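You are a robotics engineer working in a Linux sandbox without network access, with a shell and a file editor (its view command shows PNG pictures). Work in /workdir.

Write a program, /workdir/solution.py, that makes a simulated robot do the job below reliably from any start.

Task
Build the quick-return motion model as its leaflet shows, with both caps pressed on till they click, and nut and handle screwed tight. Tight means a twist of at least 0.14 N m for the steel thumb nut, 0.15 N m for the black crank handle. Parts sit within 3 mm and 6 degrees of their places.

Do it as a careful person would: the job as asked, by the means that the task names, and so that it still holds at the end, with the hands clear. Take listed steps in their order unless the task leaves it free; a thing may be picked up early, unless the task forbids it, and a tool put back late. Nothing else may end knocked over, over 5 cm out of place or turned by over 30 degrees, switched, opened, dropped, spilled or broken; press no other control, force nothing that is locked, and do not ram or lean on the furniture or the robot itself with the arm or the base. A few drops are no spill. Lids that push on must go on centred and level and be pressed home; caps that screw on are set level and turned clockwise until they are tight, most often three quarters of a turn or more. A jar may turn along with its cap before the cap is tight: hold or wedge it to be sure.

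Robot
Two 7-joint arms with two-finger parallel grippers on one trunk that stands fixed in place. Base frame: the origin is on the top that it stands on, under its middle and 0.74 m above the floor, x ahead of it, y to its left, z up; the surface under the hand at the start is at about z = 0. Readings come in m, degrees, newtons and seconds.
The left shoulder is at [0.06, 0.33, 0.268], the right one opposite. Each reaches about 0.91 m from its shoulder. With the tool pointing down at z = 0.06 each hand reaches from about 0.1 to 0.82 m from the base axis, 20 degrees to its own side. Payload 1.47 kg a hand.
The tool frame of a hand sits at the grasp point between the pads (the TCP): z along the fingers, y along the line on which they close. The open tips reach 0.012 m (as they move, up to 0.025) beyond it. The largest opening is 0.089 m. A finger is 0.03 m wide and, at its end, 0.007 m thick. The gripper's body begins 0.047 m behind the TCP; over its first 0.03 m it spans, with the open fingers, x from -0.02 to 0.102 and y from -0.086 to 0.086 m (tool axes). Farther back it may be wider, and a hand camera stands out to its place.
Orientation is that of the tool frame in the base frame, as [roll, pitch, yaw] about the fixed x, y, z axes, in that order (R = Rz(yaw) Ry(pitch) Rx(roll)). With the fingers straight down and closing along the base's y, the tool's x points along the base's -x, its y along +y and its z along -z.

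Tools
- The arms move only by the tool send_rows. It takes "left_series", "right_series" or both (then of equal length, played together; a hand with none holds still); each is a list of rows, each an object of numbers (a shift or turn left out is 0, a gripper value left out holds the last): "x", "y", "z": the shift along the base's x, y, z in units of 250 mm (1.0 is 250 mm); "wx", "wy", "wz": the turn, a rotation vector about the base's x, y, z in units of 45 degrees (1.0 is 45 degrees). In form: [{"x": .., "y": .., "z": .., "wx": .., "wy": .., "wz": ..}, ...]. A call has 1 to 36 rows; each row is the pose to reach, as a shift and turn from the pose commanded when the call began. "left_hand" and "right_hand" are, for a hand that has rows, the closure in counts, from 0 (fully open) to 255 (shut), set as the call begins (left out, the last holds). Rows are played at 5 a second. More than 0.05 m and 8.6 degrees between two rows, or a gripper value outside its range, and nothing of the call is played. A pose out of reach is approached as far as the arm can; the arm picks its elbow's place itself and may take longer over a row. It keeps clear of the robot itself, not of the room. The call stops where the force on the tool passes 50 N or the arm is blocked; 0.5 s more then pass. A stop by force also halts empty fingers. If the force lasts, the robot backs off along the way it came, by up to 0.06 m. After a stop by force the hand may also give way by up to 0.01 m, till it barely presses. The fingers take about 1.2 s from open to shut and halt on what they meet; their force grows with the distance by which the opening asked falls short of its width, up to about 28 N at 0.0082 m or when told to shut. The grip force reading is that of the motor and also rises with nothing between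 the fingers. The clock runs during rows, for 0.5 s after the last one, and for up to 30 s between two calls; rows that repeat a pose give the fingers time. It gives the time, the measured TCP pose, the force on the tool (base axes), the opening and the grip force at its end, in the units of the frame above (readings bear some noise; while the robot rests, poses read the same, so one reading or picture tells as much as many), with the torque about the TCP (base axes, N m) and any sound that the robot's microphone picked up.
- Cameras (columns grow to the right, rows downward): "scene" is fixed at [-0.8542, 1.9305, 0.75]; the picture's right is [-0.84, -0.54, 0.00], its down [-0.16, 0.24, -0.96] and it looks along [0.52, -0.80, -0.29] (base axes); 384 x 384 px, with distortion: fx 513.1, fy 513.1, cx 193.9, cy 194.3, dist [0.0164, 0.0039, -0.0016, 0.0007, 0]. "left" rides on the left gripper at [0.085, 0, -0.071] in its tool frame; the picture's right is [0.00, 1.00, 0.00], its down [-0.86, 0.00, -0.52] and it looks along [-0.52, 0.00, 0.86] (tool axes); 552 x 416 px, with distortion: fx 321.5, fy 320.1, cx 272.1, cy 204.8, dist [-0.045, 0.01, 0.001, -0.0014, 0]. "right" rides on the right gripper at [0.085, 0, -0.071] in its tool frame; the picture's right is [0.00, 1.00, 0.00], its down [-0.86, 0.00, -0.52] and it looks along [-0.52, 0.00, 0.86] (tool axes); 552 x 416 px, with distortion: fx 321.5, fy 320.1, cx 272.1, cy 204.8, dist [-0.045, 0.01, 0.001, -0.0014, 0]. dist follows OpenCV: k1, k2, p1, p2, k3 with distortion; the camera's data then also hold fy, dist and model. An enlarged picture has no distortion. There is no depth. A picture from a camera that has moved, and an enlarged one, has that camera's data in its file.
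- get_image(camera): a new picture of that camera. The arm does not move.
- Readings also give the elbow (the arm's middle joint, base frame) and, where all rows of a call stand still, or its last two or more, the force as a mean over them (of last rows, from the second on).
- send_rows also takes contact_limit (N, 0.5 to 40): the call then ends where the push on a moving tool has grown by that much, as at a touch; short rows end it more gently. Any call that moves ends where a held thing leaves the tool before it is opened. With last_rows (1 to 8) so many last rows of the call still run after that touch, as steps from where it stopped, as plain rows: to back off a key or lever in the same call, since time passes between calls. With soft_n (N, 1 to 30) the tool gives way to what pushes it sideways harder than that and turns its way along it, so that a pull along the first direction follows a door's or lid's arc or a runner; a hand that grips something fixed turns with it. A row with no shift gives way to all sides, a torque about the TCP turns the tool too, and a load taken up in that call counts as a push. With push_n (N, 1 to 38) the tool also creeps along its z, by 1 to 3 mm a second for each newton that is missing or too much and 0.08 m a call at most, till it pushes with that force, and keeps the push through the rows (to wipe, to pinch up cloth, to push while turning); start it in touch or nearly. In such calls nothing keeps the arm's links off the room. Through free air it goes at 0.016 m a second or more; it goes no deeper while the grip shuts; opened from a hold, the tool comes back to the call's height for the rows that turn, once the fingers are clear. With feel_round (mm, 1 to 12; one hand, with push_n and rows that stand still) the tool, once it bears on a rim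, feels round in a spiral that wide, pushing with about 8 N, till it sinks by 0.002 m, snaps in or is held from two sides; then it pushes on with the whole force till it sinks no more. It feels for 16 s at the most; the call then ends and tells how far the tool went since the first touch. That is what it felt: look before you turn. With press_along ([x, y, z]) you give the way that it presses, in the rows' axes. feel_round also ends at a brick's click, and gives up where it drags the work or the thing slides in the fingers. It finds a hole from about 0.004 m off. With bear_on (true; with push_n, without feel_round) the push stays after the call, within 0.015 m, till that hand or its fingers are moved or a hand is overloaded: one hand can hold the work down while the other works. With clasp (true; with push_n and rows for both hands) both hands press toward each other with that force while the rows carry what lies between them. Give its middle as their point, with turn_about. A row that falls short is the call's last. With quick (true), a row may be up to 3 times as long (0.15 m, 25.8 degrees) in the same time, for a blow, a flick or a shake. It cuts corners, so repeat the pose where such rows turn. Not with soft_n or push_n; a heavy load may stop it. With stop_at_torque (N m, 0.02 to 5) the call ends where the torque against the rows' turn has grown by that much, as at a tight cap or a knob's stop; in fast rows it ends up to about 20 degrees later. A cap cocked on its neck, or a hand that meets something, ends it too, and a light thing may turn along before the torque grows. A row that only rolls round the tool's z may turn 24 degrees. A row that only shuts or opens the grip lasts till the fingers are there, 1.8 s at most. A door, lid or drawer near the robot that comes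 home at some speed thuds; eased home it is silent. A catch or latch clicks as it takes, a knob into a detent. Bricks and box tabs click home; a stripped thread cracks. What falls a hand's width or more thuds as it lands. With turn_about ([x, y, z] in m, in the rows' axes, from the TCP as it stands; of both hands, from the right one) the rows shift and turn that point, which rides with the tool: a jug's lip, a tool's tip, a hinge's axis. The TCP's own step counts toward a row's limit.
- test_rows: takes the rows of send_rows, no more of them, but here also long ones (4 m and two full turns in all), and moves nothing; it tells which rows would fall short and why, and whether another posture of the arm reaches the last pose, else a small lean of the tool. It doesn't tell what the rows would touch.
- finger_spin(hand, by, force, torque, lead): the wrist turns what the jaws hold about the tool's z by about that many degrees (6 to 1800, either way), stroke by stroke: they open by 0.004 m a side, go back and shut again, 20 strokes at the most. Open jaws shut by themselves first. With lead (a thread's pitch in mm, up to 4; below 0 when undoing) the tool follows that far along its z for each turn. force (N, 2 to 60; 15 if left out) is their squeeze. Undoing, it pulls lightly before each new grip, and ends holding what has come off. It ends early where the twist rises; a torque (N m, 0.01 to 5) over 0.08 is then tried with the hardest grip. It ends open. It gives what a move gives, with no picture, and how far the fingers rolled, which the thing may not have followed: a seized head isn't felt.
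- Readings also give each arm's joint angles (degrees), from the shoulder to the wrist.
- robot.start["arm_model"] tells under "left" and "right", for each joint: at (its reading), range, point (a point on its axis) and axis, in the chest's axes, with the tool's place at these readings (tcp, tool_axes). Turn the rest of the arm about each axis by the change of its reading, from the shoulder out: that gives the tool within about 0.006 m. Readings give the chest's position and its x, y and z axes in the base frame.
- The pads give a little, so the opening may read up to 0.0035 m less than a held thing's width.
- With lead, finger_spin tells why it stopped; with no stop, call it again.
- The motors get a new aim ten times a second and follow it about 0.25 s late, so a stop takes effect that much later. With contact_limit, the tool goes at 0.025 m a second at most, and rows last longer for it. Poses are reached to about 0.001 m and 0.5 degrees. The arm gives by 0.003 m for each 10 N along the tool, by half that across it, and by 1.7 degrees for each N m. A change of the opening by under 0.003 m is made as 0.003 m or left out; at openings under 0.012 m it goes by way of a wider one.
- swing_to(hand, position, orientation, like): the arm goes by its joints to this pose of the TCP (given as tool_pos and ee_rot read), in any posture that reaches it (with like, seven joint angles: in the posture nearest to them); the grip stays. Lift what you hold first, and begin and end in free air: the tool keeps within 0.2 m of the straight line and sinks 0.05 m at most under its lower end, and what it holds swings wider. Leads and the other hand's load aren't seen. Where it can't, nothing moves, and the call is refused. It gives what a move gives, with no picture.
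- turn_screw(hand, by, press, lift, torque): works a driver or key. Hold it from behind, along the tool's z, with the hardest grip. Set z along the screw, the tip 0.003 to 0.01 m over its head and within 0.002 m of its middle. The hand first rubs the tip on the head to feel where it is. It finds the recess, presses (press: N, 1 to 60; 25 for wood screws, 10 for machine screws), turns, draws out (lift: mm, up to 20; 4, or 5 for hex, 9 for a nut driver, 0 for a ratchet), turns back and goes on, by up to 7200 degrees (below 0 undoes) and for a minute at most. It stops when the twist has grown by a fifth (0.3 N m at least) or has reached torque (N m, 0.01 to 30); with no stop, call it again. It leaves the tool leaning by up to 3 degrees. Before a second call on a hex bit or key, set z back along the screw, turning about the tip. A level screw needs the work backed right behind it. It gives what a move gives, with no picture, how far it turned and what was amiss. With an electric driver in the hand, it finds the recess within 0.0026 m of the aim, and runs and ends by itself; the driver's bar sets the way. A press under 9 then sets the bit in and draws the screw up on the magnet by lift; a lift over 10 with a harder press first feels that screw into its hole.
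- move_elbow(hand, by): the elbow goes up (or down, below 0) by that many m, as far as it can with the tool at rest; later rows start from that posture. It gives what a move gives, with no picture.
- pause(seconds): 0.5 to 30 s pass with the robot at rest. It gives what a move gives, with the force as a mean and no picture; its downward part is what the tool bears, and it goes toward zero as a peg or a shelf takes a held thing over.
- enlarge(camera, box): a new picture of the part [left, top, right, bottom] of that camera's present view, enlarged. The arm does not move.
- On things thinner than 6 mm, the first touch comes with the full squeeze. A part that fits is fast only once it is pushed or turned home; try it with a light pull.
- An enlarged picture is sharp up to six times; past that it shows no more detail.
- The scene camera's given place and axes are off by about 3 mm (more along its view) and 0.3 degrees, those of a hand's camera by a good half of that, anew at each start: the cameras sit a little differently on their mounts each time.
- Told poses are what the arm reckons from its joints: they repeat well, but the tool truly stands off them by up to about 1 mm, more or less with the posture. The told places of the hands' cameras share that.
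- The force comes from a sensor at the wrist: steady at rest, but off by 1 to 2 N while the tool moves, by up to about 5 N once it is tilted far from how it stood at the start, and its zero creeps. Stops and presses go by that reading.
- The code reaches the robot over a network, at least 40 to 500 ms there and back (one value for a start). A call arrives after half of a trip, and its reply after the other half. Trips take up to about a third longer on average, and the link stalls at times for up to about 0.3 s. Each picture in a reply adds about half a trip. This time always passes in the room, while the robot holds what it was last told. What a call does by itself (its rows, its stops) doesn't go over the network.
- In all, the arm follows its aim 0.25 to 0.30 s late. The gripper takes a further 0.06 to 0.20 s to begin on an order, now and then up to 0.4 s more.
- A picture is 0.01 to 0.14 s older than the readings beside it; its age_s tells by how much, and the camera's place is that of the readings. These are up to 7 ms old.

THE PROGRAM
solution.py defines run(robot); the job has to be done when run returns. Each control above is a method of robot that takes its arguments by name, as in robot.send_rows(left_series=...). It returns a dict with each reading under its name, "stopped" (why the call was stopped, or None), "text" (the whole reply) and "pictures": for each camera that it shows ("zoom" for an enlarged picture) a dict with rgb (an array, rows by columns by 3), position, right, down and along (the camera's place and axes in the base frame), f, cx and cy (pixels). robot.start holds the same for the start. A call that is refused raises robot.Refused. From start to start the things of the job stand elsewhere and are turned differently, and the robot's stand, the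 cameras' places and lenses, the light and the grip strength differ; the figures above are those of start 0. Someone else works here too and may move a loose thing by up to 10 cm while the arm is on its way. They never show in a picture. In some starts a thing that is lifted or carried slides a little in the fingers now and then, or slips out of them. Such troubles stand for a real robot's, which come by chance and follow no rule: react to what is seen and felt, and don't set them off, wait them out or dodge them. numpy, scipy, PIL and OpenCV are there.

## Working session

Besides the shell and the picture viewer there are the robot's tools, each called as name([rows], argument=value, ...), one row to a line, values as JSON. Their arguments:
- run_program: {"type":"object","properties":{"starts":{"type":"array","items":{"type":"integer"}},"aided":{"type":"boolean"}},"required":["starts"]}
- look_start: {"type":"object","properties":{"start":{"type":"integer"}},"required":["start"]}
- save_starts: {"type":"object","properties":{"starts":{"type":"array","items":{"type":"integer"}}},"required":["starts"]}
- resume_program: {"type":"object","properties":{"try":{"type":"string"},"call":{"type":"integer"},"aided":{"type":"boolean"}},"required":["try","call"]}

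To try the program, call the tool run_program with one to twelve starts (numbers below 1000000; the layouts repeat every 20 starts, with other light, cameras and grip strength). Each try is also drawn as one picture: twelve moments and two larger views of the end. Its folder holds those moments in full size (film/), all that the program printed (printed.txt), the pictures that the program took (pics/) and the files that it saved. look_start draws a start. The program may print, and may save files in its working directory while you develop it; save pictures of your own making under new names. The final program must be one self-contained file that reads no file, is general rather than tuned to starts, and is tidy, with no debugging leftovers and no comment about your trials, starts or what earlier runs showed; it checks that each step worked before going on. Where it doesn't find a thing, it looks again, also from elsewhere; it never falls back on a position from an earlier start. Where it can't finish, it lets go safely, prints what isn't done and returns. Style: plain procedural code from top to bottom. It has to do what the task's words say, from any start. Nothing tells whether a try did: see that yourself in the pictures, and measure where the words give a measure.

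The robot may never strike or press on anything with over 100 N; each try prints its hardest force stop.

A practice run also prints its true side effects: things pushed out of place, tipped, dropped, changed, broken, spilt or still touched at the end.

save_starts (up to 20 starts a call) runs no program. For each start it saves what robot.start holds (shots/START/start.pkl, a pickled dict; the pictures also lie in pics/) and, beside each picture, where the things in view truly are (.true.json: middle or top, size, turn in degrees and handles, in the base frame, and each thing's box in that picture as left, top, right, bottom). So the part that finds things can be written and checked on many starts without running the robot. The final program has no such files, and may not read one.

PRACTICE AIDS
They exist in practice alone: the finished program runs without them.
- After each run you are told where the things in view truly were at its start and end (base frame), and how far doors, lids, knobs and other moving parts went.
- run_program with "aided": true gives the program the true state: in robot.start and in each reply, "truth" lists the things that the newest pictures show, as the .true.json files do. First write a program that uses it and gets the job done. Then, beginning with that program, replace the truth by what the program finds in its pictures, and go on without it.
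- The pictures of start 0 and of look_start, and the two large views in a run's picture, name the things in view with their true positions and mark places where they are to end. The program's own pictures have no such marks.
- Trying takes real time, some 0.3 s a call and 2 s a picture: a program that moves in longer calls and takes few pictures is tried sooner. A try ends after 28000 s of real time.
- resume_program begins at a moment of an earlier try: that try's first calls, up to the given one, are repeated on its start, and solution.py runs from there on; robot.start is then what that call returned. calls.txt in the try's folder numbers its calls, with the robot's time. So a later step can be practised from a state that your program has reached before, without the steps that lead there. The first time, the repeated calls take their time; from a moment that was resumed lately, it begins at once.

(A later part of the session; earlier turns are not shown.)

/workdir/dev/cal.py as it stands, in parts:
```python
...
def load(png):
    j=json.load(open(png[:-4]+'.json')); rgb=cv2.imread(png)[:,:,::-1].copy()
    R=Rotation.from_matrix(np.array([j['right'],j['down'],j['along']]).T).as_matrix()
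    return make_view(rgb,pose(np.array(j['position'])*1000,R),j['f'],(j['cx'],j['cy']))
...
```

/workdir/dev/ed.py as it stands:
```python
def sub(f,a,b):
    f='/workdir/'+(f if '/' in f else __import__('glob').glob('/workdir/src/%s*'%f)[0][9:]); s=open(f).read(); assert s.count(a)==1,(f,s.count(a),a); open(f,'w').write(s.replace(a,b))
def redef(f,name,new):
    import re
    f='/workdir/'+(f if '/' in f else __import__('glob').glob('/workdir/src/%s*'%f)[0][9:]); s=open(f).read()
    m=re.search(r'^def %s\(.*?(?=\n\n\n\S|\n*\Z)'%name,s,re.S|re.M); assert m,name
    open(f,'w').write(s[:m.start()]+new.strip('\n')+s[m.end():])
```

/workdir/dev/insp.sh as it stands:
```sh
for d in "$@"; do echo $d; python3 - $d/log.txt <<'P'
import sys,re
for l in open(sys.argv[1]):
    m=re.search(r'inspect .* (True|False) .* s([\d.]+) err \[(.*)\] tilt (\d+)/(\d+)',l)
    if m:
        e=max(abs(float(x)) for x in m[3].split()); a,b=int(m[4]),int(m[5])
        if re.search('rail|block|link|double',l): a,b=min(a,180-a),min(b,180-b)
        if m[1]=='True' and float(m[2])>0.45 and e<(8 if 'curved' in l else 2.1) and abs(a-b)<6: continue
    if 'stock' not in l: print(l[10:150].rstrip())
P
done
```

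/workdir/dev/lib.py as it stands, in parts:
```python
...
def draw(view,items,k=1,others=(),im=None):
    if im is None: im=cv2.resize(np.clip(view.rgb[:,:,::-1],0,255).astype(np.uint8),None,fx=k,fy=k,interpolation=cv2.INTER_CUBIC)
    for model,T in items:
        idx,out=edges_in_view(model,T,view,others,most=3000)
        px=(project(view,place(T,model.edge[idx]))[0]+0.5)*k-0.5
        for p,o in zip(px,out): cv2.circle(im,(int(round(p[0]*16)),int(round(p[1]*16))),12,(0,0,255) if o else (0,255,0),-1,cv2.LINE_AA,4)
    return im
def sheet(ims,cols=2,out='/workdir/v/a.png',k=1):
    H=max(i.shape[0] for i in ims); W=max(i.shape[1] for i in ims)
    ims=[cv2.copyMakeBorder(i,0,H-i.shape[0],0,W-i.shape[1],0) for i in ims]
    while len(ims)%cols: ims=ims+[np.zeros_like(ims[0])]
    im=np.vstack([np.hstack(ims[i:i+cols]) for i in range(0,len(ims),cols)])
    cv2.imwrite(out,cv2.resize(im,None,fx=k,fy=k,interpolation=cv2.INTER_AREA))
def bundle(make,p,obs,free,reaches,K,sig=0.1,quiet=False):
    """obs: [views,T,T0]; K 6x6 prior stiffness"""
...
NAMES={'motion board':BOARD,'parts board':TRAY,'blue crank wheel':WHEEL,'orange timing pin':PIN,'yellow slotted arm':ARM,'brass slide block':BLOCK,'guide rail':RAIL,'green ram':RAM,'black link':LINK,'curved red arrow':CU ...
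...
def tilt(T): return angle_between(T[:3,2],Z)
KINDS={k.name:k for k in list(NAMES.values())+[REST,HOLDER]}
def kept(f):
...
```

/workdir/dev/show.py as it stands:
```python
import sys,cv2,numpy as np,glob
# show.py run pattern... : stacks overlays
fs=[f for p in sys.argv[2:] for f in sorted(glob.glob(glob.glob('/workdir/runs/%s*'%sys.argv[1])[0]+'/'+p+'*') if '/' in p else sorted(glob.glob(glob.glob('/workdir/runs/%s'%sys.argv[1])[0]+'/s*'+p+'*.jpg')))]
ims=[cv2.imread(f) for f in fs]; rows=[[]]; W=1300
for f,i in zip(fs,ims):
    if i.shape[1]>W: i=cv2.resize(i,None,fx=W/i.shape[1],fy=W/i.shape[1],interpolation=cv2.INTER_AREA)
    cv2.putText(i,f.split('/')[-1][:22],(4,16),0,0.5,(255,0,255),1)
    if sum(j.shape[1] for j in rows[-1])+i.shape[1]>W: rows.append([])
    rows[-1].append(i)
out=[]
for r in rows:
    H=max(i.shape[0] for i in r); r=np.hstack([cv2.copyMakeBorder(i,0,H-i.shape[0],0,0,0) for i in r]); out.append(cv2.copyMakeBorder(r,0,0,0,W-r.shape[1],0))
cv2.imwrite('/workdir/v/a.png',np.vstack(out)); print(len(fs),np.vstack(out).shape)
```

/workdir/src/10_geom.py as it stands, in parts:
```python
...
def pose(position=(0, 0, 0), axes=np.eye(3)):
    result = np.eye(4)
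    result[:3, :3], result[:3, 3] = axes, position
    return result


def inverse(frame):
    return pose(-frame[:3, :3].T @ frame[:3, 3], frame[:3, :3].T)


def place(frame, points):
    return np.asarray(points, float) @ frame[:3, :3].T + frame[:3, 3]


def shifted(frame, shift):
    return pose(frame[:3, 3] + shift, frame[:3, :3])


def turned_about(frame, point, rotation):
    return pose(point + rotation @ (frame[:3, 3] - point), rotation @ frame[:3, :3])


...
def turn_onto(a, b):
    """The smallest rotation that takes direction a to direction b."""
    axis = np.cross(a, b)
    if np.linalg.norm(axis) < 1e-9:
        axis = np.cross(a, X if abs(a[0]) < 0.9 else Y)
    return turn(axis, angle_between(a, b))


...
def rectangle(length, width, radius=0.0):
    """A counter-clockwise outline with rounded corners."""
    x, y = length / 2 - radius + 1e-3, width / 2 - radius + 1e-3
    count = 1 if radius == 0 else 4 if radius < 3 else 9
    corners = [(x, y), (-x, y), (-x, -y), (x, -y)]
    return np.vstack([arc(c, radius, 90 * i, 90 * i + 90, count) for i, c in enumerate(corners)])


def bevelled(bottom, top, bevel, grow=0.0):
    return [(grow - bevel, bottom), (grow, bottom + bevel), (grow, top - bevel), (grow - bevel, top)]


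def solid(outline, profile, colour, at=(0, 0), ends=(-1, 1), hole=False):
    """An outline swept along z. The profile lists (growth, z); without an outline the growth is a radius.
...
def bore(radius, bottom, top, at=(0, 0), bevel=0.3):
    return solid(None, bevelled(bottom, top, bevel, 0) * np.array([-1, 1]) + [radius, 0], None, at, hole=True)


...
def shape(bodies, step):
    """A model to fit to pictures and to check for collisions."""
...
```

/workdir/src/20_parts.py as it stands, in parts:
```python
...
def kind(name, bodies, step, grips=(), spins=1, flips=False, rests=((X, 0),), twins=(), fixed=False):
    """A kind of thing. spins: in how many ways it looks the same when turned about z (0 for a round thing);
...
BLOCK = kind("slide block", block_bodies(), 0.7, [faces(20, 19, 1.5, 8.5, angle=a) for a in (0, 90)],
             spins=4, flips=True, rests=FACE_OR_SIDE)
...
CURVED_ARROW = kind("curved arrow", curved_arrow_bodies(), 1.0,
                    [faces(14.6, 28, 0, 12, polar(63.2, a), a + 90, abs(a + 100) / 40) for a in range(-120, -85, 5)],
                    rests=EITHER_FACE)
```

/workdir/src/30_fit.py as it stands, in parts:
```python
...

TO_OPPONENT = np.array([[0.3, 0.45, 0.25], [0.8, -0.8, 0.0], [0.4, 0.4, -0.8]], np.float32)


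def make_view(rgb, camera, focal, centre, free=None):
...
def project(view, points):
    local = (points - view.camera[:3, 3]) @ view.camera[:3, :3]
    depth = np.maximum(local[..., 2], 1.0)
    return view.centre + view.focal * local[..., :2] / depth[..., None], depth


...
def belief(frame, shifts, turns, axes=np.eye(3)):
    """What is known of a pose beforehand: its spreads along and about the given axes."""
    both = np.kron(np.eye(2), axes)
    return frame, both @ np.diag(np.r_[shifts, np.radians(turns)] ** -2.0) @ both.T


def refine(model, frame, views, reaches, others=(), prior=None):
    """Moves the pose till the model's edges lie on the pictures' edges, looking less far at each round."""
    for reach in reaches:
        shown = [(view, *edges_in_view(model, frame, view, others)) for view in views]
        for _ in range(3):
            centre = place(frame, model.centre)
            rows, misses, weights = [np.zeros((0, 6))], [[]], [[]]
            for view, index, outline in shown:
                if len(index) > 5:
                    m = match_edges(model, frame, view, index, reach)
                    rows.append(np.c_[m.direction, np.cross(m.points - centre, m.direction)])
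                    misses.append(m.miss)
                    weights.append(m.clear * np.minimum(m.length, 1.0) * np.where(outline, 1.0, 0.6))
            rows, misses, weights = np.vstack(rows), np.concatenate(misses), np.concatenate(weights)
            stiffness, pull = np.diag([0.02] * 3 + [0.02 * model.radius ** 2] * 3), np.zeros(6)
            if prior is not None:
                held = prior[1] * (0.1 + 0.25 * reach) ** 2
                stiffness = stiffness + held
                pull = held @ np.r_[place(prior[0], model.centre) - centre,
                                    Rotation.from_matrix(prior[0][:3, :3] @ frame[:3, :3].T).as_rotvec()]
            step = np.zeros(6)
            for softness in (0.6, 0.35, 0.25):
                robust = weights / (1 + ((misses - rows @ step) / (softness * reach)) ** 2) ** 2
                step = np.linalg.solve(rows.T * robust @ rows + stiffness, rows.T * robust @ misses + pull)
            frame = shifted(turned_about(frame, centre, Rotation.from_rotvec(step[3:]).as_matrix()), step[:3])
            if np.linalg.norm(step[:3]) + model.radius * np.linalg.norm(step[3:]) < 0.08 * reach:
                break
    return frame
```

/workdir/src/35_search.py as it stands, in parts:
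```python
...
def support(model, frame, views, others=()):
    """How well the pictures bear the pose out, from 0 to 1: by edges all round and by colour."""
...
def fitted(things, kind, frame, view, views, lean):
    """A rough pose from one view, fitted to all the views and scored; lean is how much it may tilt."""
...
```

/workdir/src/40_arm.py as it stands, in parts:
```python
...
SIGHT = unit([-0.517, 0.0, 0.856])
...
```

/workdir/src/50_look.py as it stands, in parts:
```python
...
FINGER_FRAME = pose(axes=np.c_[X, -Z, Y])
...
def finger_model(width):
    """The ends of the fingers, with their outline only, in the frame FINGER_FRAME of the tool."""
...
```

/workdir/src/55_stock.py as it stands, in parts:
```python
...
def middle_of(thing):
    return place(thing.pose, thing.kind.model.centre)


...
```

```bash
cd /workdir; cut -c1-220 runs/019_start15/log.txt; dev/insp.sh runs/019_start1[346789]
```

```text
  36   26 stock True cpu 25 board [ 279.1 -100.3   -0.8] -90.3 leaf [531.  -88.3] [array([-0.8, -1.2,  4. ]), array([-1.3, -0.2,  1.5])]
  36   26 STEP crank wheel 0
  42   54  inspect crank wheel True [247.3 251.9  27.5] s0.61 err [ 0.3 -0.1  0.5] tilt 0/0 cpu 1.2
  42   54  plan right cost 1.70 open +18 pitch 0 lean 0 yaw 22 at [11.   0.   8.5] cpu 0.4
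  49   68   advance left 0.5 F [ 0.6 -0.3  0.3] off [0.25, -0.89]
  54   74   load e0.68 d [0.2, -0.03, 0.1] [-0.3 -0.2 -0.3] err [-0.1  0.1 -1.1] tilt 0/0 cpu 0.2
  54   74  pick True w 24.0/24.0
  58   81   seat True board e0.66 d[-0.6  0.2  0.1] cpu 0.1
  61   82   load e0.67 d [-0.0, 0.04, -0.01] [ 0.  0. -0.] err [-0.6  0.6 -0.6] tilt 0/0 cpu 0.2
  63   90   advance left 1.2 F [-0.7 -0.9  2.9] off [0.34, 0.02]
  67   94  seated True e0.66 d [ 0.4  0.2 -0. ] truth vs seat err [-0.1 -0.3 -0.8] tilt 0/0
  67   94 STEP timing pin 0
  71   99  inspect timing pin True [488.  318.   25.4] s0.84 err [-1.   0.  -0.6] tilt 0/0 cpu 0.9
  71   99  plan left cost 0.75 open +18 pitch 0 lean 0 yaw -7 at [ 0.   0.  18.5] cpu 1.0
  77  110   advance left 0.4 F [ 0.   0.  -0.1] off [0.34, 0.29]
  81  116   load e0.78 d [0.17, 0.06, 0.15] [-0.4 -0.   0. ] err [-1.2 -0.7 -0.6] tilt 1/1 cpu 0.1
  81  116  pick True w 15.9/16.0
  86  124   seat True board e0.68 d[-0.7  0.5  0.2] wheel e0.73 d[-0.9  0.3  0.3] cpu 0.1
  88  125   load e0.75 d [-0.01, -0.0, -0.03] [ 0.1  0.  -0. ] err [-0.9  0.6 -0.5] tilt 0/0 cpu 0.1
  90  132   advance left 0.3 F [0.  0.  0.1] off [-0.07, -0.04]
  94  137  seated True e0.84 d [ 0.2  0.1 -0. ] truth vs seat err [-0.9  0.5 -0.9] tilt 0/0
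  94  137 STEP slotted arm 0
 104  144  inspect slotted arm True [400.9 392.9  20.4] s0.62 err [ 0.9 -0.1  0.4] tilt 0/0 cpu 1.8
 104  144  plan left cost 0.82 open +18 pitch 0 lean 0 yaw -3 at [100.    0.   -0.5] cpu 0.2
 111  156   advance left 0.5 F [0.  0.  0.2] off [-0.63, 0.27]
 116  162   load e0.65 d [-0.68, -0.12, 0.4] [-0.3 -0.6 -0.2] err [-0.8 -0.6 -0.9] tilt 1/0 cpu 0.2
 116  162  pick True w 35.2/35.0
 122  168   seat True board e0.70 d[-0.2  0.  -0.1] wheel e0.69 d[-0.3  0.1  0. ] cpu 0.2
 125  171   load e0.69 d [0.01, -0.0, 0.07] [-0.6  0.1  0. ] err [ 0.1  0.2 -0.2] tilt 1/1 cpu 0.2
 127  179   advance left 0.4 F [ 0.1  0.  -0.2] off [-0.06, -0.58]
 132  184  seated True e0.60 d [-0.6 -0.1  0.2] truth vs seat err [ 0.1 -0.1 -0.3] tilt 0/0
 132  184 STEP slide block 0
 136  188  inspect slide block True [461.4 249.9  12.8] s0.71 err [-0.6 -0.1 -0.2] tilt 0/0 cpu 0.7
 136  188  plan left cost 2.72 open +18 pitch 0 lean 0 yaw -49 at [0.  0.  3.5] cpu 1.0
 142  200   advance left 0.5 F [-0.1 -0.1  0.2] off [-0.28, -0.21]
 146  205   load e0.80 d [1.1, 0.33, -0.45] [ 0.1 -0.9 -0.1] err [ 0.4 -1.4  1.7] tilt 0/2 cpu 0.2
 146  205  pick True w 20.0/20.0
 150  210   seat True board e0.73 d[ 0.3 -0.1  0.1] wheel e0.69 d[ 0.2 -0.2  0. ] d arm e0.66 d[ 0.   0.1 -0.1] cpu 0.2
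 152  212   load e0.80 d [0.09, -0.03, -0.09] [ 0.1 -0.1 -0. ] err [-0.5 -1.5  1.4] tilt 0/2 cpu 0.1
 154  218    . send_rows {'contact_limit': 6} | stopped in row 19 (left hand): the force on the tool changed by as much as was asked; the commanded pose now lies on the row's line, as far along as the tool got {'stopped 
 154  218   advance left 6.2 F [ 0.1 -0.1  1. ] off [1.07, -0.82]
 156  221   load e0.80 d [0.11, -0.01, -0.12] [-0.1  0.1 -0.1] err [-0.7 -1.6  2.1] tilt 1/2 cpu 0.1
 160  224   seat True board e0.77 d[-0.2 -0.   0.1] wheel e0.67 d[-0.2  0.9 -0.6] d arm e0.63 d[ 0.   0.6 -0.2] cpu 0.2
 162  226   load e0.80 d [-0.04, 0.0, 0.05] [-0.   0.  -0.1] err [-1.2 -2.   2.2] tilt 0/3 cpu 0.1
 164  231    . send_rows {'contact_limit': 6} | stopped in row 19 (left hand): the force on the tool changed by as much as was asked; the commanded pose now lies on the row's line, as far along as the tool got {'stopped 
 164  231   advance left 6.7 F [-0.1 -0.7  1.1] off [0.5, -0.84]
 166  234   load e0.80 d [0.1, -0.03, -0.12] [-0.2 -0.  -0.1] err [-0.7 -1.4  2.4] tilt 1/3 cpu 0.1
 170  237   seat True board e0.70 d[ 0.3 -0.2 -0.4] wheel e0.66 d[ 0.5 -0.4  0.2] d arm e0.70 d[-0.   1.  -0.3] cpu 0.2
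 172  239   load e0.80 d [-0.06, 0.01, 0.07] [-0.1  0.  -0.1] err [-0.3 -2.3  2.3] tilt 0/3 cpu 0.1
 174  245    . send_rows {'contact_limit': 6} | stopped in row 18 (left hand): the force on the tool changed by as much as was asked; the commanded pose now lies on the row's line, as far along as the tool got {'stopped 
 174  245   advance left 6.8 F [ 0.1 -0.3  0.9] off [0.81, -0.77]
 176  247   load e0.80 d [0.04, 0.01, -0.06] [-0.1 -0.  -0.1] err [-0.2 -1.5  1.7] tilt 0/2 cpu 0.2
 180  250   seat True board e0.65 d[-0.1  0.4  0.1] wheel e0.71 d[-0.4 -0.2  0.5] d arm e0.71 d[ 0.3 -1.2  0.6] cpu 0.2
 182  252   load e0.80 d [-0.03, 0.0, 0.04] [-0.1  0.  -0.1] err [-0.4 -2.2  1.7] tilt 0/2 cpu 0.2
 184  258    . send_rows {'contact_limit': 6} | stopped in row 18 (left hand): the force on the tool changed by as much as was asked; the commanded pose now lies on the row's line, as far along as the tool got {'stopped 
 184  258   advance left 7.0 F [-0.3 -0.9  1.1] off [0.49, -0.48]
 186  261   load e0.80 d [0.04, 0.02, -0.04] [-0.1 -0.  -0.1] err [-1.  -2.   2.3] tilt 0/3 cpu 0.2
 190  264   seat True board e0.60 d[ 0.5 -0.6  1.2] wheel e0.65 d[-0.1 -0.5  0.6] d arm e0.71 d[-0.3 -0.2  0.1] cpu 0.2
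 192  266   load e0.80 d [-0.02, -0.01, 0.03] [ 0.  0. -0.] err [-0.5 -2.   2.3] tilt 0/2 cpu 0.2
 194  272    . send_rows {'contact_limit': 6} | stopped in row 19 (left hand): the force on the tool changed by as much as was asked; the commanded pose now lies on the row's line, as far along as the tool got {'stopped 
 194  272   advance left 6.5 F [0.2 0.  1. ] off [1.1, -0.64]
 196  275   load e0.81 d [0.03, 0.0, -0.03] [-0.  0. -0.] err [-0.8 -1.9  1.8] tilt 1/3 cpu 0.1
 200  279   seat True board e0.75 d[-0.7  0.6 -0.7] wheel e0.69 d[-0.2  0.5 -0.5] d arm e0.75 d[0.2 1.6 0.1] cpu 0.2
 202  280   load e0.80 d [-0.03, 0.0, 0.02] [-0. -0.  0.] err [-0.  -2.2  2.1] tilt 0/3 cpu 0.1
 204  286    . send_rows {'contact_limit': 6} | stopped in row 19 (left hand): the force on the tool changed by as much as was asked; the commanded pose now lies on the row's line, as far along as the tool got {'stopped 
 204  286   advance left 6.4 F [-0.2 -0.5  0.8] off [0.7, -0.39]
 206  289   load e0.80 d [0.03, 0.0, -0.02] [ 0.  0. -0.] err [-0.4 -1.9  2.6] tilt 0/2 cpu 0.1
 210  292   seat True board e0.77 d[ 0.2 -0.1 -0.2] wheel e0.69 d[ 0.5 -0.  -0.1] d arm e0.68 d[ 0.9 -1.3 -0.1] cpu 0.2
 212  294   load e0.80 d [-0.05, 0.0, 0.04] [-0. -0.  0.] err [-0.7 -1.4  2.2] tilt 1/3 cpu 0.2
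 214  299    . send_rows {'contact_limit': 6} | stopped in row 19 (left hand): the force on the tool changed by as much as was asked; the commanded pose now lies on the row's line, as far along as the tool got {'stopped 
 214  299   advance left 6.6 F [-0.2 -0.6  0.9] off [0.38, -0.82]
 216  302   load e0.80 d [0.06, -0.0, -0.06] [ 0.   0.1 -0. ] err [-1.  -1.7  2.4] tilt 0/2 cpu 0.1
 216  302 FAILED slide block
 216  302 END real 401 cpu 41 rss 479bash: dev/insp.sh: Permission denied
```

```bash
cd /workdir; chmod +x dev/*.sh; dev/insp.sh runs/019_start1[346789]; python3 dev/show.py 019_start15 0146_load 0150_seat 0160_seat
```

```text
runs/019_start13
 inspect guide rail True [ 284.3 -255.8   14.9] s0.57 err [ 0.3 -0.8 -0.1] tilt 6/0 cpu 1.6
END real 192 cpu 38 rss 499
runs/019_start14
SURVEY MISSED thumb nut [523. 341.  10.] [ 522.3 -245.4   13.7]
END real 201 cpu 42 rss 495
runs/019_start16
 inspect guide rail True [ 505.3 -461.    17.3] s0.56 err [ 1.3 -0.   2.3] tilt 0/0 cpu 1.9
END real 197 cpu 38 rss 496
runs/019_start17
SURVEY MISSED link [ 228. -549.   21.] [ 207.9 -420.5   27.8]
END real 175 cpu 36 rss 484
runs/019_start18
END real 202 cpu 38 rss 492
runs/019_start19
 inspect slotted arm True [323.5 317.3  19.9] s0.48 err [ 2.5 -4.7 -0.1] tilt 6/5 cpu 2.0
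SURVEY MISSED push cap [302. 174.  15.] [458.6 116.6  19.6]
SURVEY MISSED thumb nut [456. 118.  15.] [ 195.3 -307.9   10.6]
END real 178 cpu 38 rss 492
3 (1404, 1300, 3)
```

View /workdir/v/a.png

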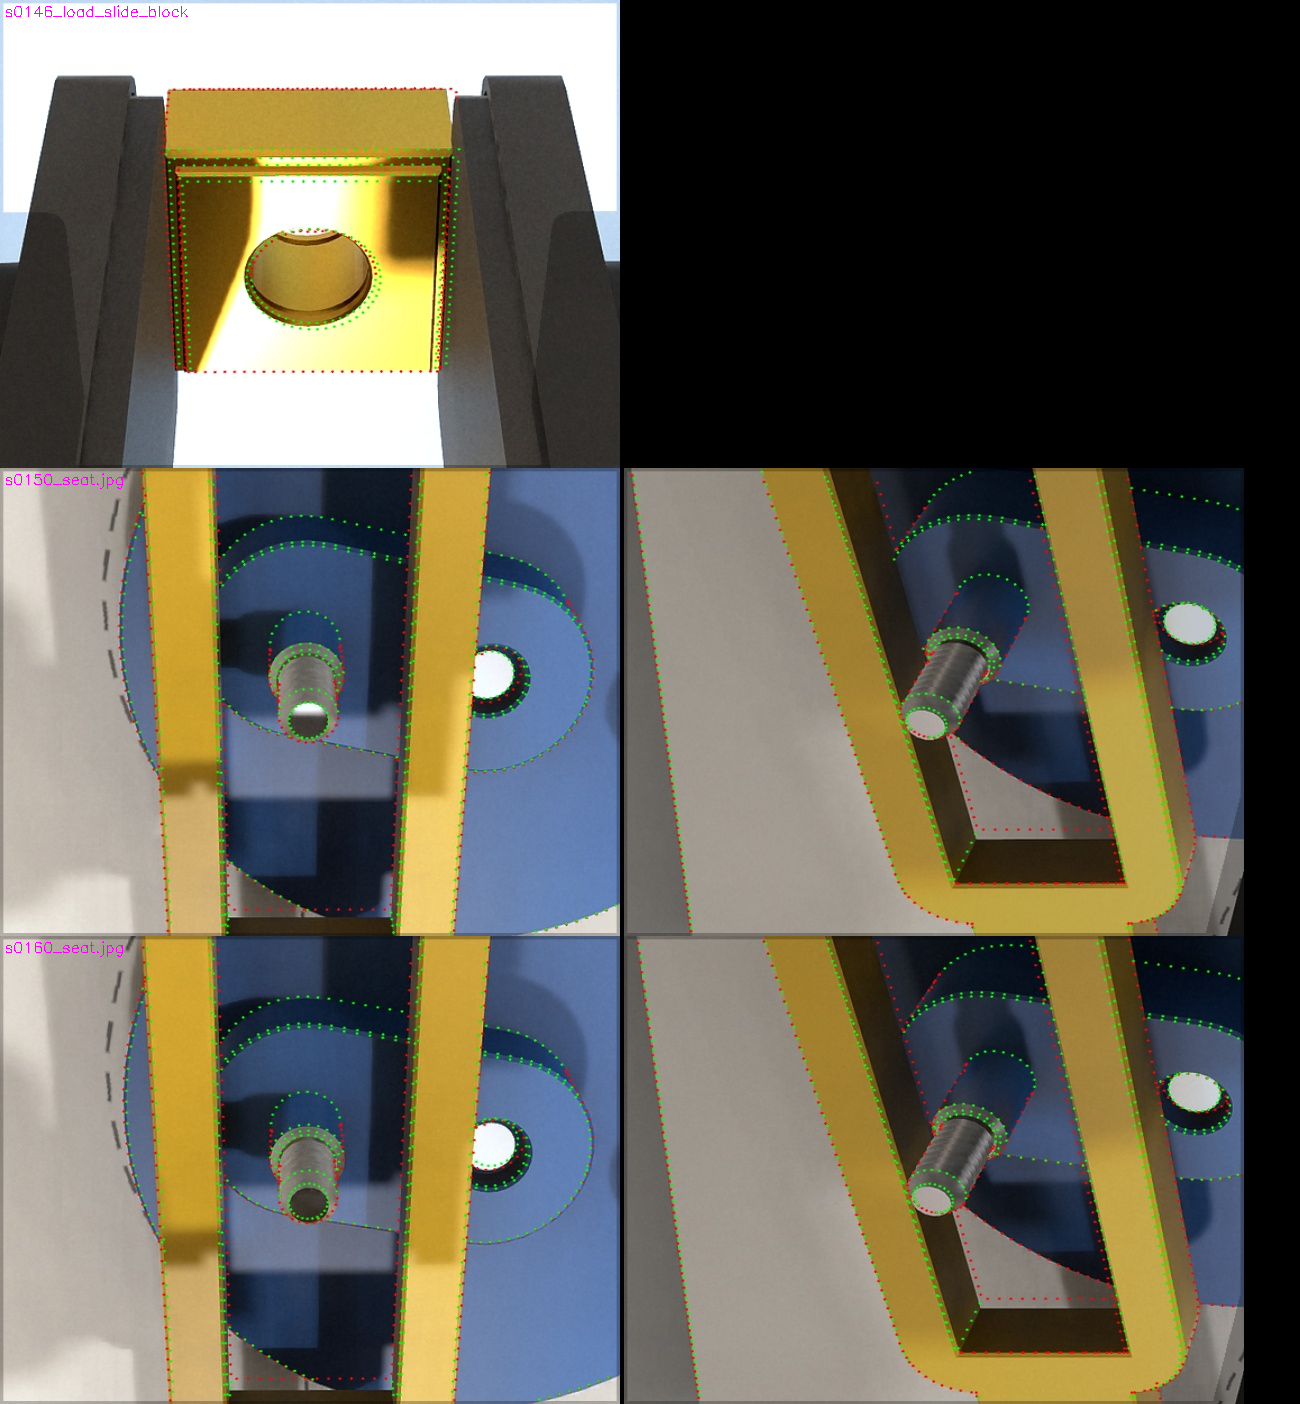

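```bash
cd /workdir; cat > dev/v3.py <<'E'
exec(open('/workdir/dev/lib.py').read())
d=kept('/workdir/runs/019_start15/k0146_load*'); v=d.views[0]; print(v.rgb.shape,v.focal)
a=draw(v,[],2)[100:720,200:900]
d2=kept('/workdir/runs/018_start10/k*insp_slide*'); ims=[a]
for v in d2.views[:1]:
    c=project(v,place(d2.pose,BLOCK.model.centre))[0]*2.5; im=draw(v,[],2.5); ims.append(im[int(c[1])-310:int(c[1])+310,int(c[0])-300:int(c[0])+300])
sheet(ims,2)
for f in sorted(glob.glob('/workdir/runs/019_start15/k*load_slide*')):
    d=kept(f); t=[t for t in d.truth if 'block' in t['name']][0]; print(place(inverse(d.tool),np.array(t['centre'])*1000),t['tilt'],t['size'],t['foot_top_z'],place(d.pose,BLOCK.model.centre),place(d.old,BLOCK.model.centre))
E
python3 dev/v3.py; grep -n "" runs/019_start15/calls.txt | sed -n 140,147p | cut -c1-250
```

```text
(417, 552, 3) 1507.2
[-0.21 -0.32 25.7 ] 2 [0.02, 0.02, 0.01] [0.086, 0.097] [ 1.12  0.33 23.99] [ 0.02  0.   24.44]
[-0.22 -0.46 25.3 ] 2 [0.02, 0.02, 0.01] [0.069, 0.08] [ 1.22  0.31 23.89] [ 1.12  0.33 23.99]
[-0.2  -0.68 25.8 ] 2 [0.02, 0.02, 0.01] [0.087, 0.098] [ 1.33  0.3  23.77] [ 1.22  0.31 23.89]
[-0.42 -1.28 25.99] 3 [0.02, 0.02, 0.01] [0.069, 0.08] [ 1.28  0.3  23.82] [ 1.33  0.3  23.77]
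[ 0.14 -0.71 26.1 ] 3 [0.02, 0.02, 0.01] [0.087, 0.098] [ 1.38  0.28 23.71] [ 1.28  0.3  23.82]
[-0.87 -0.46 26.09] 3 [0.02, 0.02, 0.01] [0.069, 0.08] [ 1.32  0.29 23.78] [ 1.38  0.28 23.71]
[-0.09 -0.15 25.4 ] 2 [0.02, 0.02, 0.01] [0.087, 0.098] [ 1.37  0.3  23.72] [ 1.32  0.29 23.78]
[-0.79 -0.54 25.39] 2 [0.02, 0.02, 0.01] [0.069, 0.08] [ 1.34  0.3  23.75] [ 1.37  0.3  23.72]
[-0.38 -1.07 26.01] 3 [0.02, 0.02, 0.01] [0.087, 0.098] [ 1.37  0.32 23.71] [ 1.34  0.3  23.75]
[-0.59 -0.56 26.  ] 2 [0.02, 0.02, 0.01] [0.07, 0.081] [ 1.35  0.31 23.74] [ 1.37  0.32 23.71]
[-0.36 -0.8  25.5 ] 3 [0.02, 0.02, 0.01] [0.087, 0.098] [ 1.39  0.31 23.71] [ 1.35  0.31 23.74]
[-0.82 -0.13 25.79] 3 [0.02, 0.02, 0.01] [0.069, 0.081] [ 1.36  0.31 23.73] [ 1.39  0.31 23.71]
[-0.46 -0.46 26.3 ] 2 [0.02, 0.02, 0.01] [0.087, 0.098] [ 1.39  0.32 23.71] [ 1.36  0.31 23.73]
[ 0.13 -0.65 25.9 ] 3 [0.02, 0.02, 0.01] [0.068, 0.08] [ 1.34  0.32 23.75] [ 1.39  0.32 23.71]
[-0.13 -1.04 26.11] 2 [0.02, 0.02, 0.01] [0.087, 0.098] [ 1.39  0.32 23.69] [ 1.34  0.32 23.75]
140:140 194.7 s swing_to
141:141 197.4 s send_rows
142:142 199.5 s send_rows
143:143 201.0 s send_rows
144:144 203.5 s send_rows
145:145 205.3 s send_rows
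146:146 205.5 s enlarge
147:147 208.4 s swing_to
```

View /workdir/v/a.png

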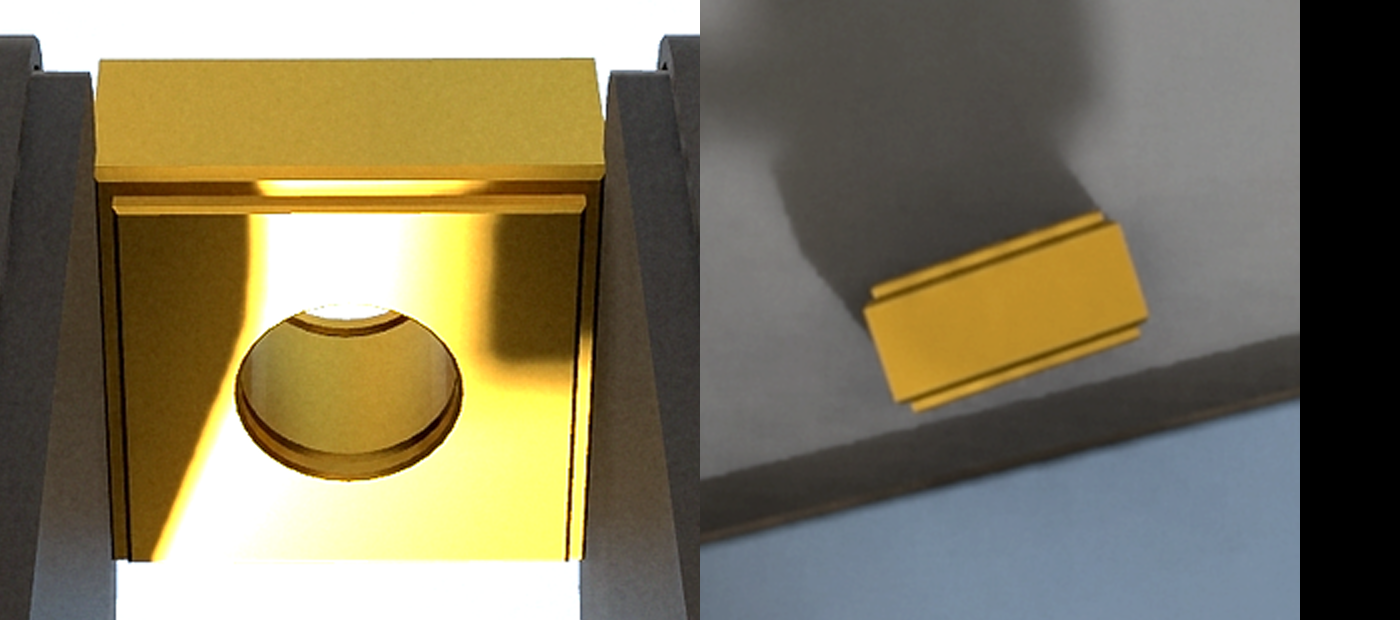

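```bash
cd /workdir; cat > dev/c10.py <<'E'
exec(open('/workdir/dev/lib.py').read())
def block(p):
    return [solid(rectangle(20,20),bevelled(p['s'],10-p['s'],p['b']),'brass')]+[solid(rectangle(p['w'],p['w']),bevelled(z,z+p['s'],p['c']),'brass') for z in (0,10-p['s'])]+[bore(p['hr'],0,10,(0,0),p['hb'])]
p=dict(s=1,b=.4,w=18.4,c=.25,hr=4.25,hb=.25); make=lambda p: shape(block(p),.7)
d=kept('/workdir/runs/019_start15/k0146_load*'); v=d.views[0]; v.covers=[(finger_model(20),FINGER_FRAME)]
m=make(p); ims=[]
for dz in (0,1,-1):
    T=shifted(d.old,dz*SIGHT); T=refine(m,T,[v],(1.5,.7,.4,.25,.15),prior=belief(T,(2,.4,2),(.7,3,.7))); print(place(T,m.centre),Rotation.from_matrix(T[:3,:3]@d.old[:3,:3].T).as_rotvec(degrees=True),support(m,T,[v]).edges)
o=[[[v],T,T.copy()]]
m=bundle(make,p,o,['b','w','c','hr'],(.3,.2,.15,.1,.1),np.diag([.001,.001,.001,.1,.1,.1]))
T=o[0][1]; print(place(T,m.centre),Rotation.from_matrix(T[:3,:3]@d.old[:3,:3].T).as_rotvec(degrees=True),support(m,T,[v]).edges)
sheet([draw(v,[(m,T)],2)[100:720,200:900]],1)
E
python3 dev/c10.py
```

```text
[ 0.18  0.25 24.99] [0.13 0.15 0.15] 0.7868685888395599
[ 0.13  0.25 25.05] [0.13 0.1  0.13] 0.7857705008432299
[ 0.26  0.25 24.92] [0.14 0.2  0.16] 0.7885731765177447
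b=0.26 w=18.48 c=0.26 hr=4.27
[-0.13  0.23 25.3 ] [0.49 0.   0.23] 0.789114635896575
```

View /workdir/v/a.png

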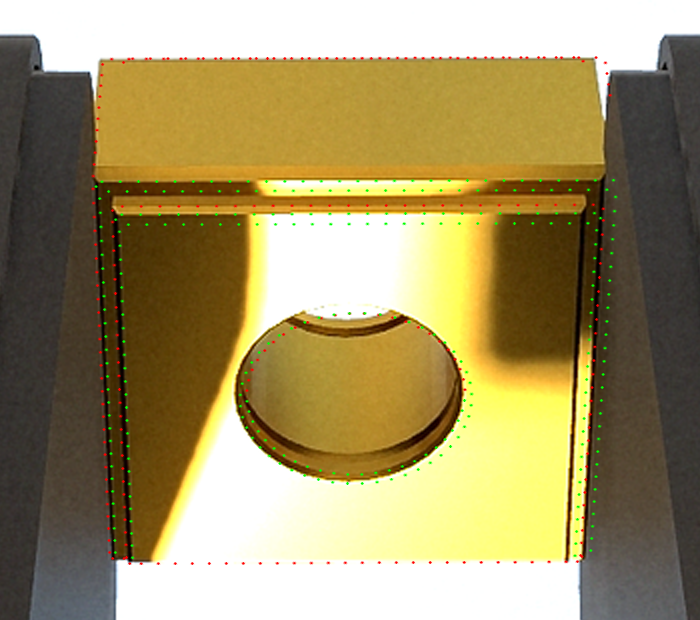

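```bash
cd /workdir; grep -E "load|pick" runs/016_start15/log.txt | cut -c1-160; python3 - <<'E'
exec(open('/workdir/dev/lib.py').read())
for f in sorted(glob.glob('/workdir/runs/01[69]_start15/k*load_*'))[:12]:
    d=kept(f); k=KINDS[d.kind]; t=[t for t in d.truth if NAMES.get(t['name']) is k][0]; print(f[14:45],'true',place(inverse(d.tool),np.array(t['centre'])*1000),t['tilt'],'fit',place(d.pose,k.model.centre),'old',place(d.old,k.model.centre))
E
python3 - <<'E'
import pickle
s=pickle.load(open('/workdir/shots/15/start.pkl','rb')); print(s['text'][:900]); print(s['left_moment'],s['left_contact_force'])
E
```

```text
  54   67   load e0.68 d [-0.16, -0.03, 0.13] [-0.1 -0.  -0.3] err [-0.6  0.1 -0.3] tilt 0/0 cpu 0.2
  54   67  pick True w 24.0/24.0
  61   75   load e0.67 d [0.6, 0.06, 2.23] [ 0.  -0.9 -0.2] err [-0.7 -0.4 -1.5] tilt 1/1 cpu 0.2
  81  108   load e0.76 d [-0.06, -0.03, 0.1] [0.2 0.1 0. ] err [-0.9  0.1 -0.4] tilt 0/0 cpu 0.1
  81  108  pick True w 15.9/16.0
  88  118   load e0.75 d [-0.04, 0.02, 0.05] [-0.1  0.   0. ] err [-0.7  0.5 -0.4] tilt 0/0 cpu 0.1
 118  155   load e0.59 d [-0.62, -0.05, -0.02] [-0.8  0.7 -0.1] err [-1.5 -0.1  0.5] tilt 1/0 cpu 0.2
 118  155  pick True w 34.8/35.0
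 127  164   load e0.67 d [0.55, -0.18, 0.01] [-0.1 -0.3  0.1] err [ 0.1  0.3 -0.2] tilt 0/1 cpu 0.2
 148  205  pick False w 88.8/20.0
 162  232  pick False w 88.8/20.0
 176  258  pick False w 88.8/20.0
 190  284  pick False w 88.8/20.0
 204  310  pick False w 88.4/20.0
 218  336  pick False w 88.8/20.0
 232  363  pick False w 88.8/20.0
 246  386   load e0.76 d [1.65, -0.03, 3.91] [-0.2 13.9  0.3] err [-0.8 -0.3 -0.5] tilt 0/0 cpu 0.3
 246  386  pick True w 20.0/20.0
016_start15/k0054_load_crank_wh true [11.74  0.3  15.3 ] 0 fit [11.2  -0.03 15.61] old [11.36 -0.   15.48]
016_start15/k0061_load_crank_wh true [11.15  0.39 16.34] 1 fit [11.79  0.03 17.83] old [11.2  -0.03 15.61]
016_start15/k0081_load_timing_p true [ 0.38 -0.09 26.6 ] 0 fit [-0.54 -0.03 27.  ] old [-0.48  0.   26.9 ]
016_start15/k0088_load_timing_p true [ 0.2   0.32 26.7 ] 0 fit [-0.58 -0.   27.06] old [-0.54 -0.03 27.  ]
016_start15/k0118_load_slotted_ true [ 1.51 -0.25 14.77] 0 fit [-0.01 -0.05 14.27] old [ 0.61 -0.   14.29]
016_start15/k0127_load_slotted_ true [ 0.27 -0.34 14.11] 1 fit [ 0.53 -0.23 14.28] old [-0.01 -0.05 14.27]
016_start15/k0246_load_slide_bl true [ 0.86 -0.88 27.22] 0 fit [ 0.7  -0.03 27.75] old [-0.95  0.   23.84]
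019_start15/k0054_load_crank_wh true [11.32  0.06 14.42] 0 fit [11.3  -0.03 15.49] old [11.1  -0.   15.39]
019_start15/k0061_load_crank_wh true [10.71 -0.6  14.86] 0 fit [11.3   0.01 15.48] old [11.3  -0.03 15.49]
019_start15/k0081_load_timing_p true [ 0.98 -0.76 26.49] 1 fit [-0.13  0.06 27.06] old [-0.3   0.   26.91]
019_start15/k0088_load_timing_p true [ 0.94  0.08 26.5 ] 0 fit [-0.14  0.06 27.02] old [-0.13  0.06 27.06]
019_start15/k0116_load_slotted_ true [ 3.26 -0.74 13.04] 0 fit [ 2.46 -0.12 13.96] old [ 3.14  0.   13.56]
time: 0.0
left_tool_pos: [0.4494, 0.108, 0.2671]
left_ee_rot: [179.9, -0.1, 179.9]
left_contact_force: [0.0, 0.0, 0.0]
left_moment: [0.0, 0.0, 0.0]
left_gripper_width: 0.0888
left_finger_force: 0.0
left_joint angles: [27.1, -5.3, 2.5, 116.3, 0.2, 69.1, -150.6]
left_elbow: [0.0808, 0.3159, 0.565]
right_tool_pos: [0.2987, -0.6517, 0.3056]
right_ee_rot: [180.0, 0.0, -179.9]
right_contact_force: [0.0, 0.0, 0.0]
right_moment: [0.0, 0.0, 0.0]
right_gripper_width: 0.0888
right_finger_force: 0.1
right_joint angles: [-72.6, -16.0, 16.7, 119.9, 4.7, 75.5, 122.3]
right_elbow: [0.065, -0.2948, 0.5641]
chest position: [-0.0001, -0.0001, 0.268]
chest axes: [[1.0, 0.0004, 0.0], [-0.0004, 1.0, 0.0], [0.0, 0.0, 1.0]]
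head pan, tilt: [-7.6, 68.8]
[0.0, 0.0, 0.0] [0.0, 0.0, 0.0]
```

```bash
cd /workdir; cat > dev/i4.py <<'E'
exec(open('/workdir/dev/lib.py').read())
# error statistics of inspection fits
E={}
for f in sorted(glob.glob('/workdir/runs/01[89]_*/k*insp_*.pkl'))[int(sys.argv[1])::int(sys.argv[2])]:
    d=kept(f); th=d.cell.things[d.index]; kind=th.kind; c=place(d.pose,kind.model.centre); tr=[t for t in d.truth if NAMES.get(t['name']) is kind]
    if not tr or kind is CURVED_ARROW or len(d.views)<2: continue
    t=min(tr,key=lambda t:np.linalg.norm(np.array(t['centre'])*1000-c)); ct=np.array(t['centre'])*1000
    if np.linalg.norm(ct-c)>8: continue
    things=[x for x in d.cell.things if x.kind.fixed]
    b=max([fitted(things,kind,shifted(d.pose,[1,-1,0]),d.views[0],d.views,l) if l>1 else fitted(things,kind,turned_about(d.pose,c,turn_onto(d.pose[:3,2],Z*np.sign(d.pose[2,2]))) if t['tilt']<3 or t['tilt']>177 else d.pose,d.views[0],d.views,l) for l in (0.3,20)],key=lambda x:x.fit.score)
    a=tilt(b.pose); tt=t['tilt']
    if kind.flips: a,tt=min(a,180-a),min(tt,180-tt)
    E.setdefault(kind.name,[]).append([*(middle_of(b)-ct),a-tt,b.fit.score])
for k,e in E.items(): e=np.array(e); print('%-14s'%k,len(e),'mean',e.mean(0),'rms',np.sqrt((e[:,:4]**2).mean(0)),'max',np.abs(e[:,:4]).max(0))
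E
python3 dev/i4.py 0 1; python3 - <<'E'
import sys; sys.path.insert(0,'/workdir/dev')
from ed import *
sub('30','''                    weights.append(m.clear * np.minimum(m.length, 1.0) * np.where(outline, 1.0, 0.6))
''','''                    weight = m.clear * np.minimum(m.length, 1.0) * np.where(outline, 1.0, 0.6)
                    weights.append(weight * min(1.0, MOST_WEIGHT / (weight.sum() + 1e-6)))
''')
sub('30','''[0.4, 0.4, -0.8]], np.float32)
''','''[0.4, 0.4, -0.8]], np.float32)
MOST_WEIGHT = 20.0  # errors along an edge go together, so a picture counts as no more than this many measurements
''')
sub('30','np.diag([0.02] * 3 + [0.02 * model.radius ** 2] * 3)','np.diag([0.005] * 3 + [0.005 * model.radius ** 2] * 3)')
E
echo; python3 dev/i4.py 0 1
```

```text
crank wheel    14 mean [-0.16  0.1  -0.53  0.11  0.62] rms [0.56 0.42 0.72 0.22] max [1.16 1.08 1.3  0.41]
slotted arm    14 mean [-0.02 -0.33 -0.25  0.12  0.58] rms [1.55 1.28 0.79 0.66] max [4.55 4.68 1.54 1.81]
ram            13 mean [ 0.11  0.29 -1.01  0.2   0.6 ] rms [0.38 0.47 1.23 0.26] max [0.87 1.02 1.83 0.44]
double arrow   13 mean [ 0.27 -0.04  0.13  0.07  0.75] rms [0.48 0.43 0.46 0.37] max [1.07 0.91 0.86 0.62]
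timing pin     14 mean [-0.02  0.21 -0.55  0.1   0.74] rms [0.51 0.46 0.7  0.14] max [0.96 0.9  1.31 0.24]
slide block    14 mean [ 0.12  0.03  0.13 -0.06  0.63] rms [0.46 0.47 0.39 0.3 ] max [0.76 0.92 0.75 0.84]
link           13 mean [0.27 0.26 0.04 0.21 0.66] rms [0.53 0.5  0.88 0.25] max [1.26 1.12 1.6  0.55]
guide rail     26 mean [ 0.11  0.18 -0.2   0.69  0.59] rms [0.55 0.45 0.71 1.53] max [1.34 0.75 2.26 5.84]
crank handle   13 mean [-0.04  0.02 -0.09  0.07  0.64] rms [0.36 0.27 0.35 0.19] max [0.95 0.64 0.9  0.33]
push cap       26 mean [-0.04 -0.02 -0.41  0.37  0.67] rms [0.41 0.36 0.6  1.26] max [1.1  0.72 1.41 5.8 ]
thumb nut      13 mean [-0.14 -0.03 -0.76 -0.01  0.55] rms [0.52 0.5  0.91 0.24] max [0.95 0.97 1.79 0.82]

crank wheel    14 mean [-0.18  0.09 -0.47  0.02  0.62] rms [0.56 0.41 0.65 0.14] max [1.14 1.08 1.25 0.34]
slotted arm    14 mean [-0.65 -0.23 -0.2   0.07  0.58] rms [2.39 1.3  0.79 0.64] max [5.63 4.63 1.69 1.78]
ram            13 mean [ 0.11  0.27 -0.96  0.02  0.6 ] rms [0.37 0.47 1.18 0.07] max [0.76 1.03 1.78 0.18]
double arrow   13 mean [ 0.29 -0.02  0.11 -0.1   0.75] rms [0.51 0.41 0.43 0.24] max [1.07 0.92 0.85 0.57]
timing pin     14 mean [-0.01  0.2  -0.54  0.03  0.74] rms [0.51 0.44 0.7  0.05] max [0.92 0.9  1.32 0.09]
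slide block    14 mean [ 0.1   0.04  0.09 -0.12  0.64] rms [0.42 0.46 0.32 0.28] max [0.76 0.93 0.65 0.82]
link           13 mean [ 0.15  0.46 -0.59  0.57  0.6 ] rms [0.55 0.69 0.97 1.08] max [0.89 1.36 1.96 3.37]
guide rail     26 mean [ 0.06  0.19 -0.22  0.06  0.58] rms [0.55 0.44 0.69 0.2 ] max [1.27 0.83 2.17 0.92]
crank handle   13 mean [-0.02  0.02 -0.06 -0.02  0.64] rms [0.35 0.27 0.33 0.11] max [0.9  0.63 0.87 0.3 ]
push cap       26 mean [-0.03 -0.01 -0.4   0.23  0.67] rms [0.43 0.34 0.59 0.79] max [1.1  0.7  1.41 3.03]
thumb nut      13 mean [-0.14 -0.05 -0.72 -0.04  0.55] rms [0.55 0.46 0.87 0.24] max [1.09 0.92 1.64 0.81]
```

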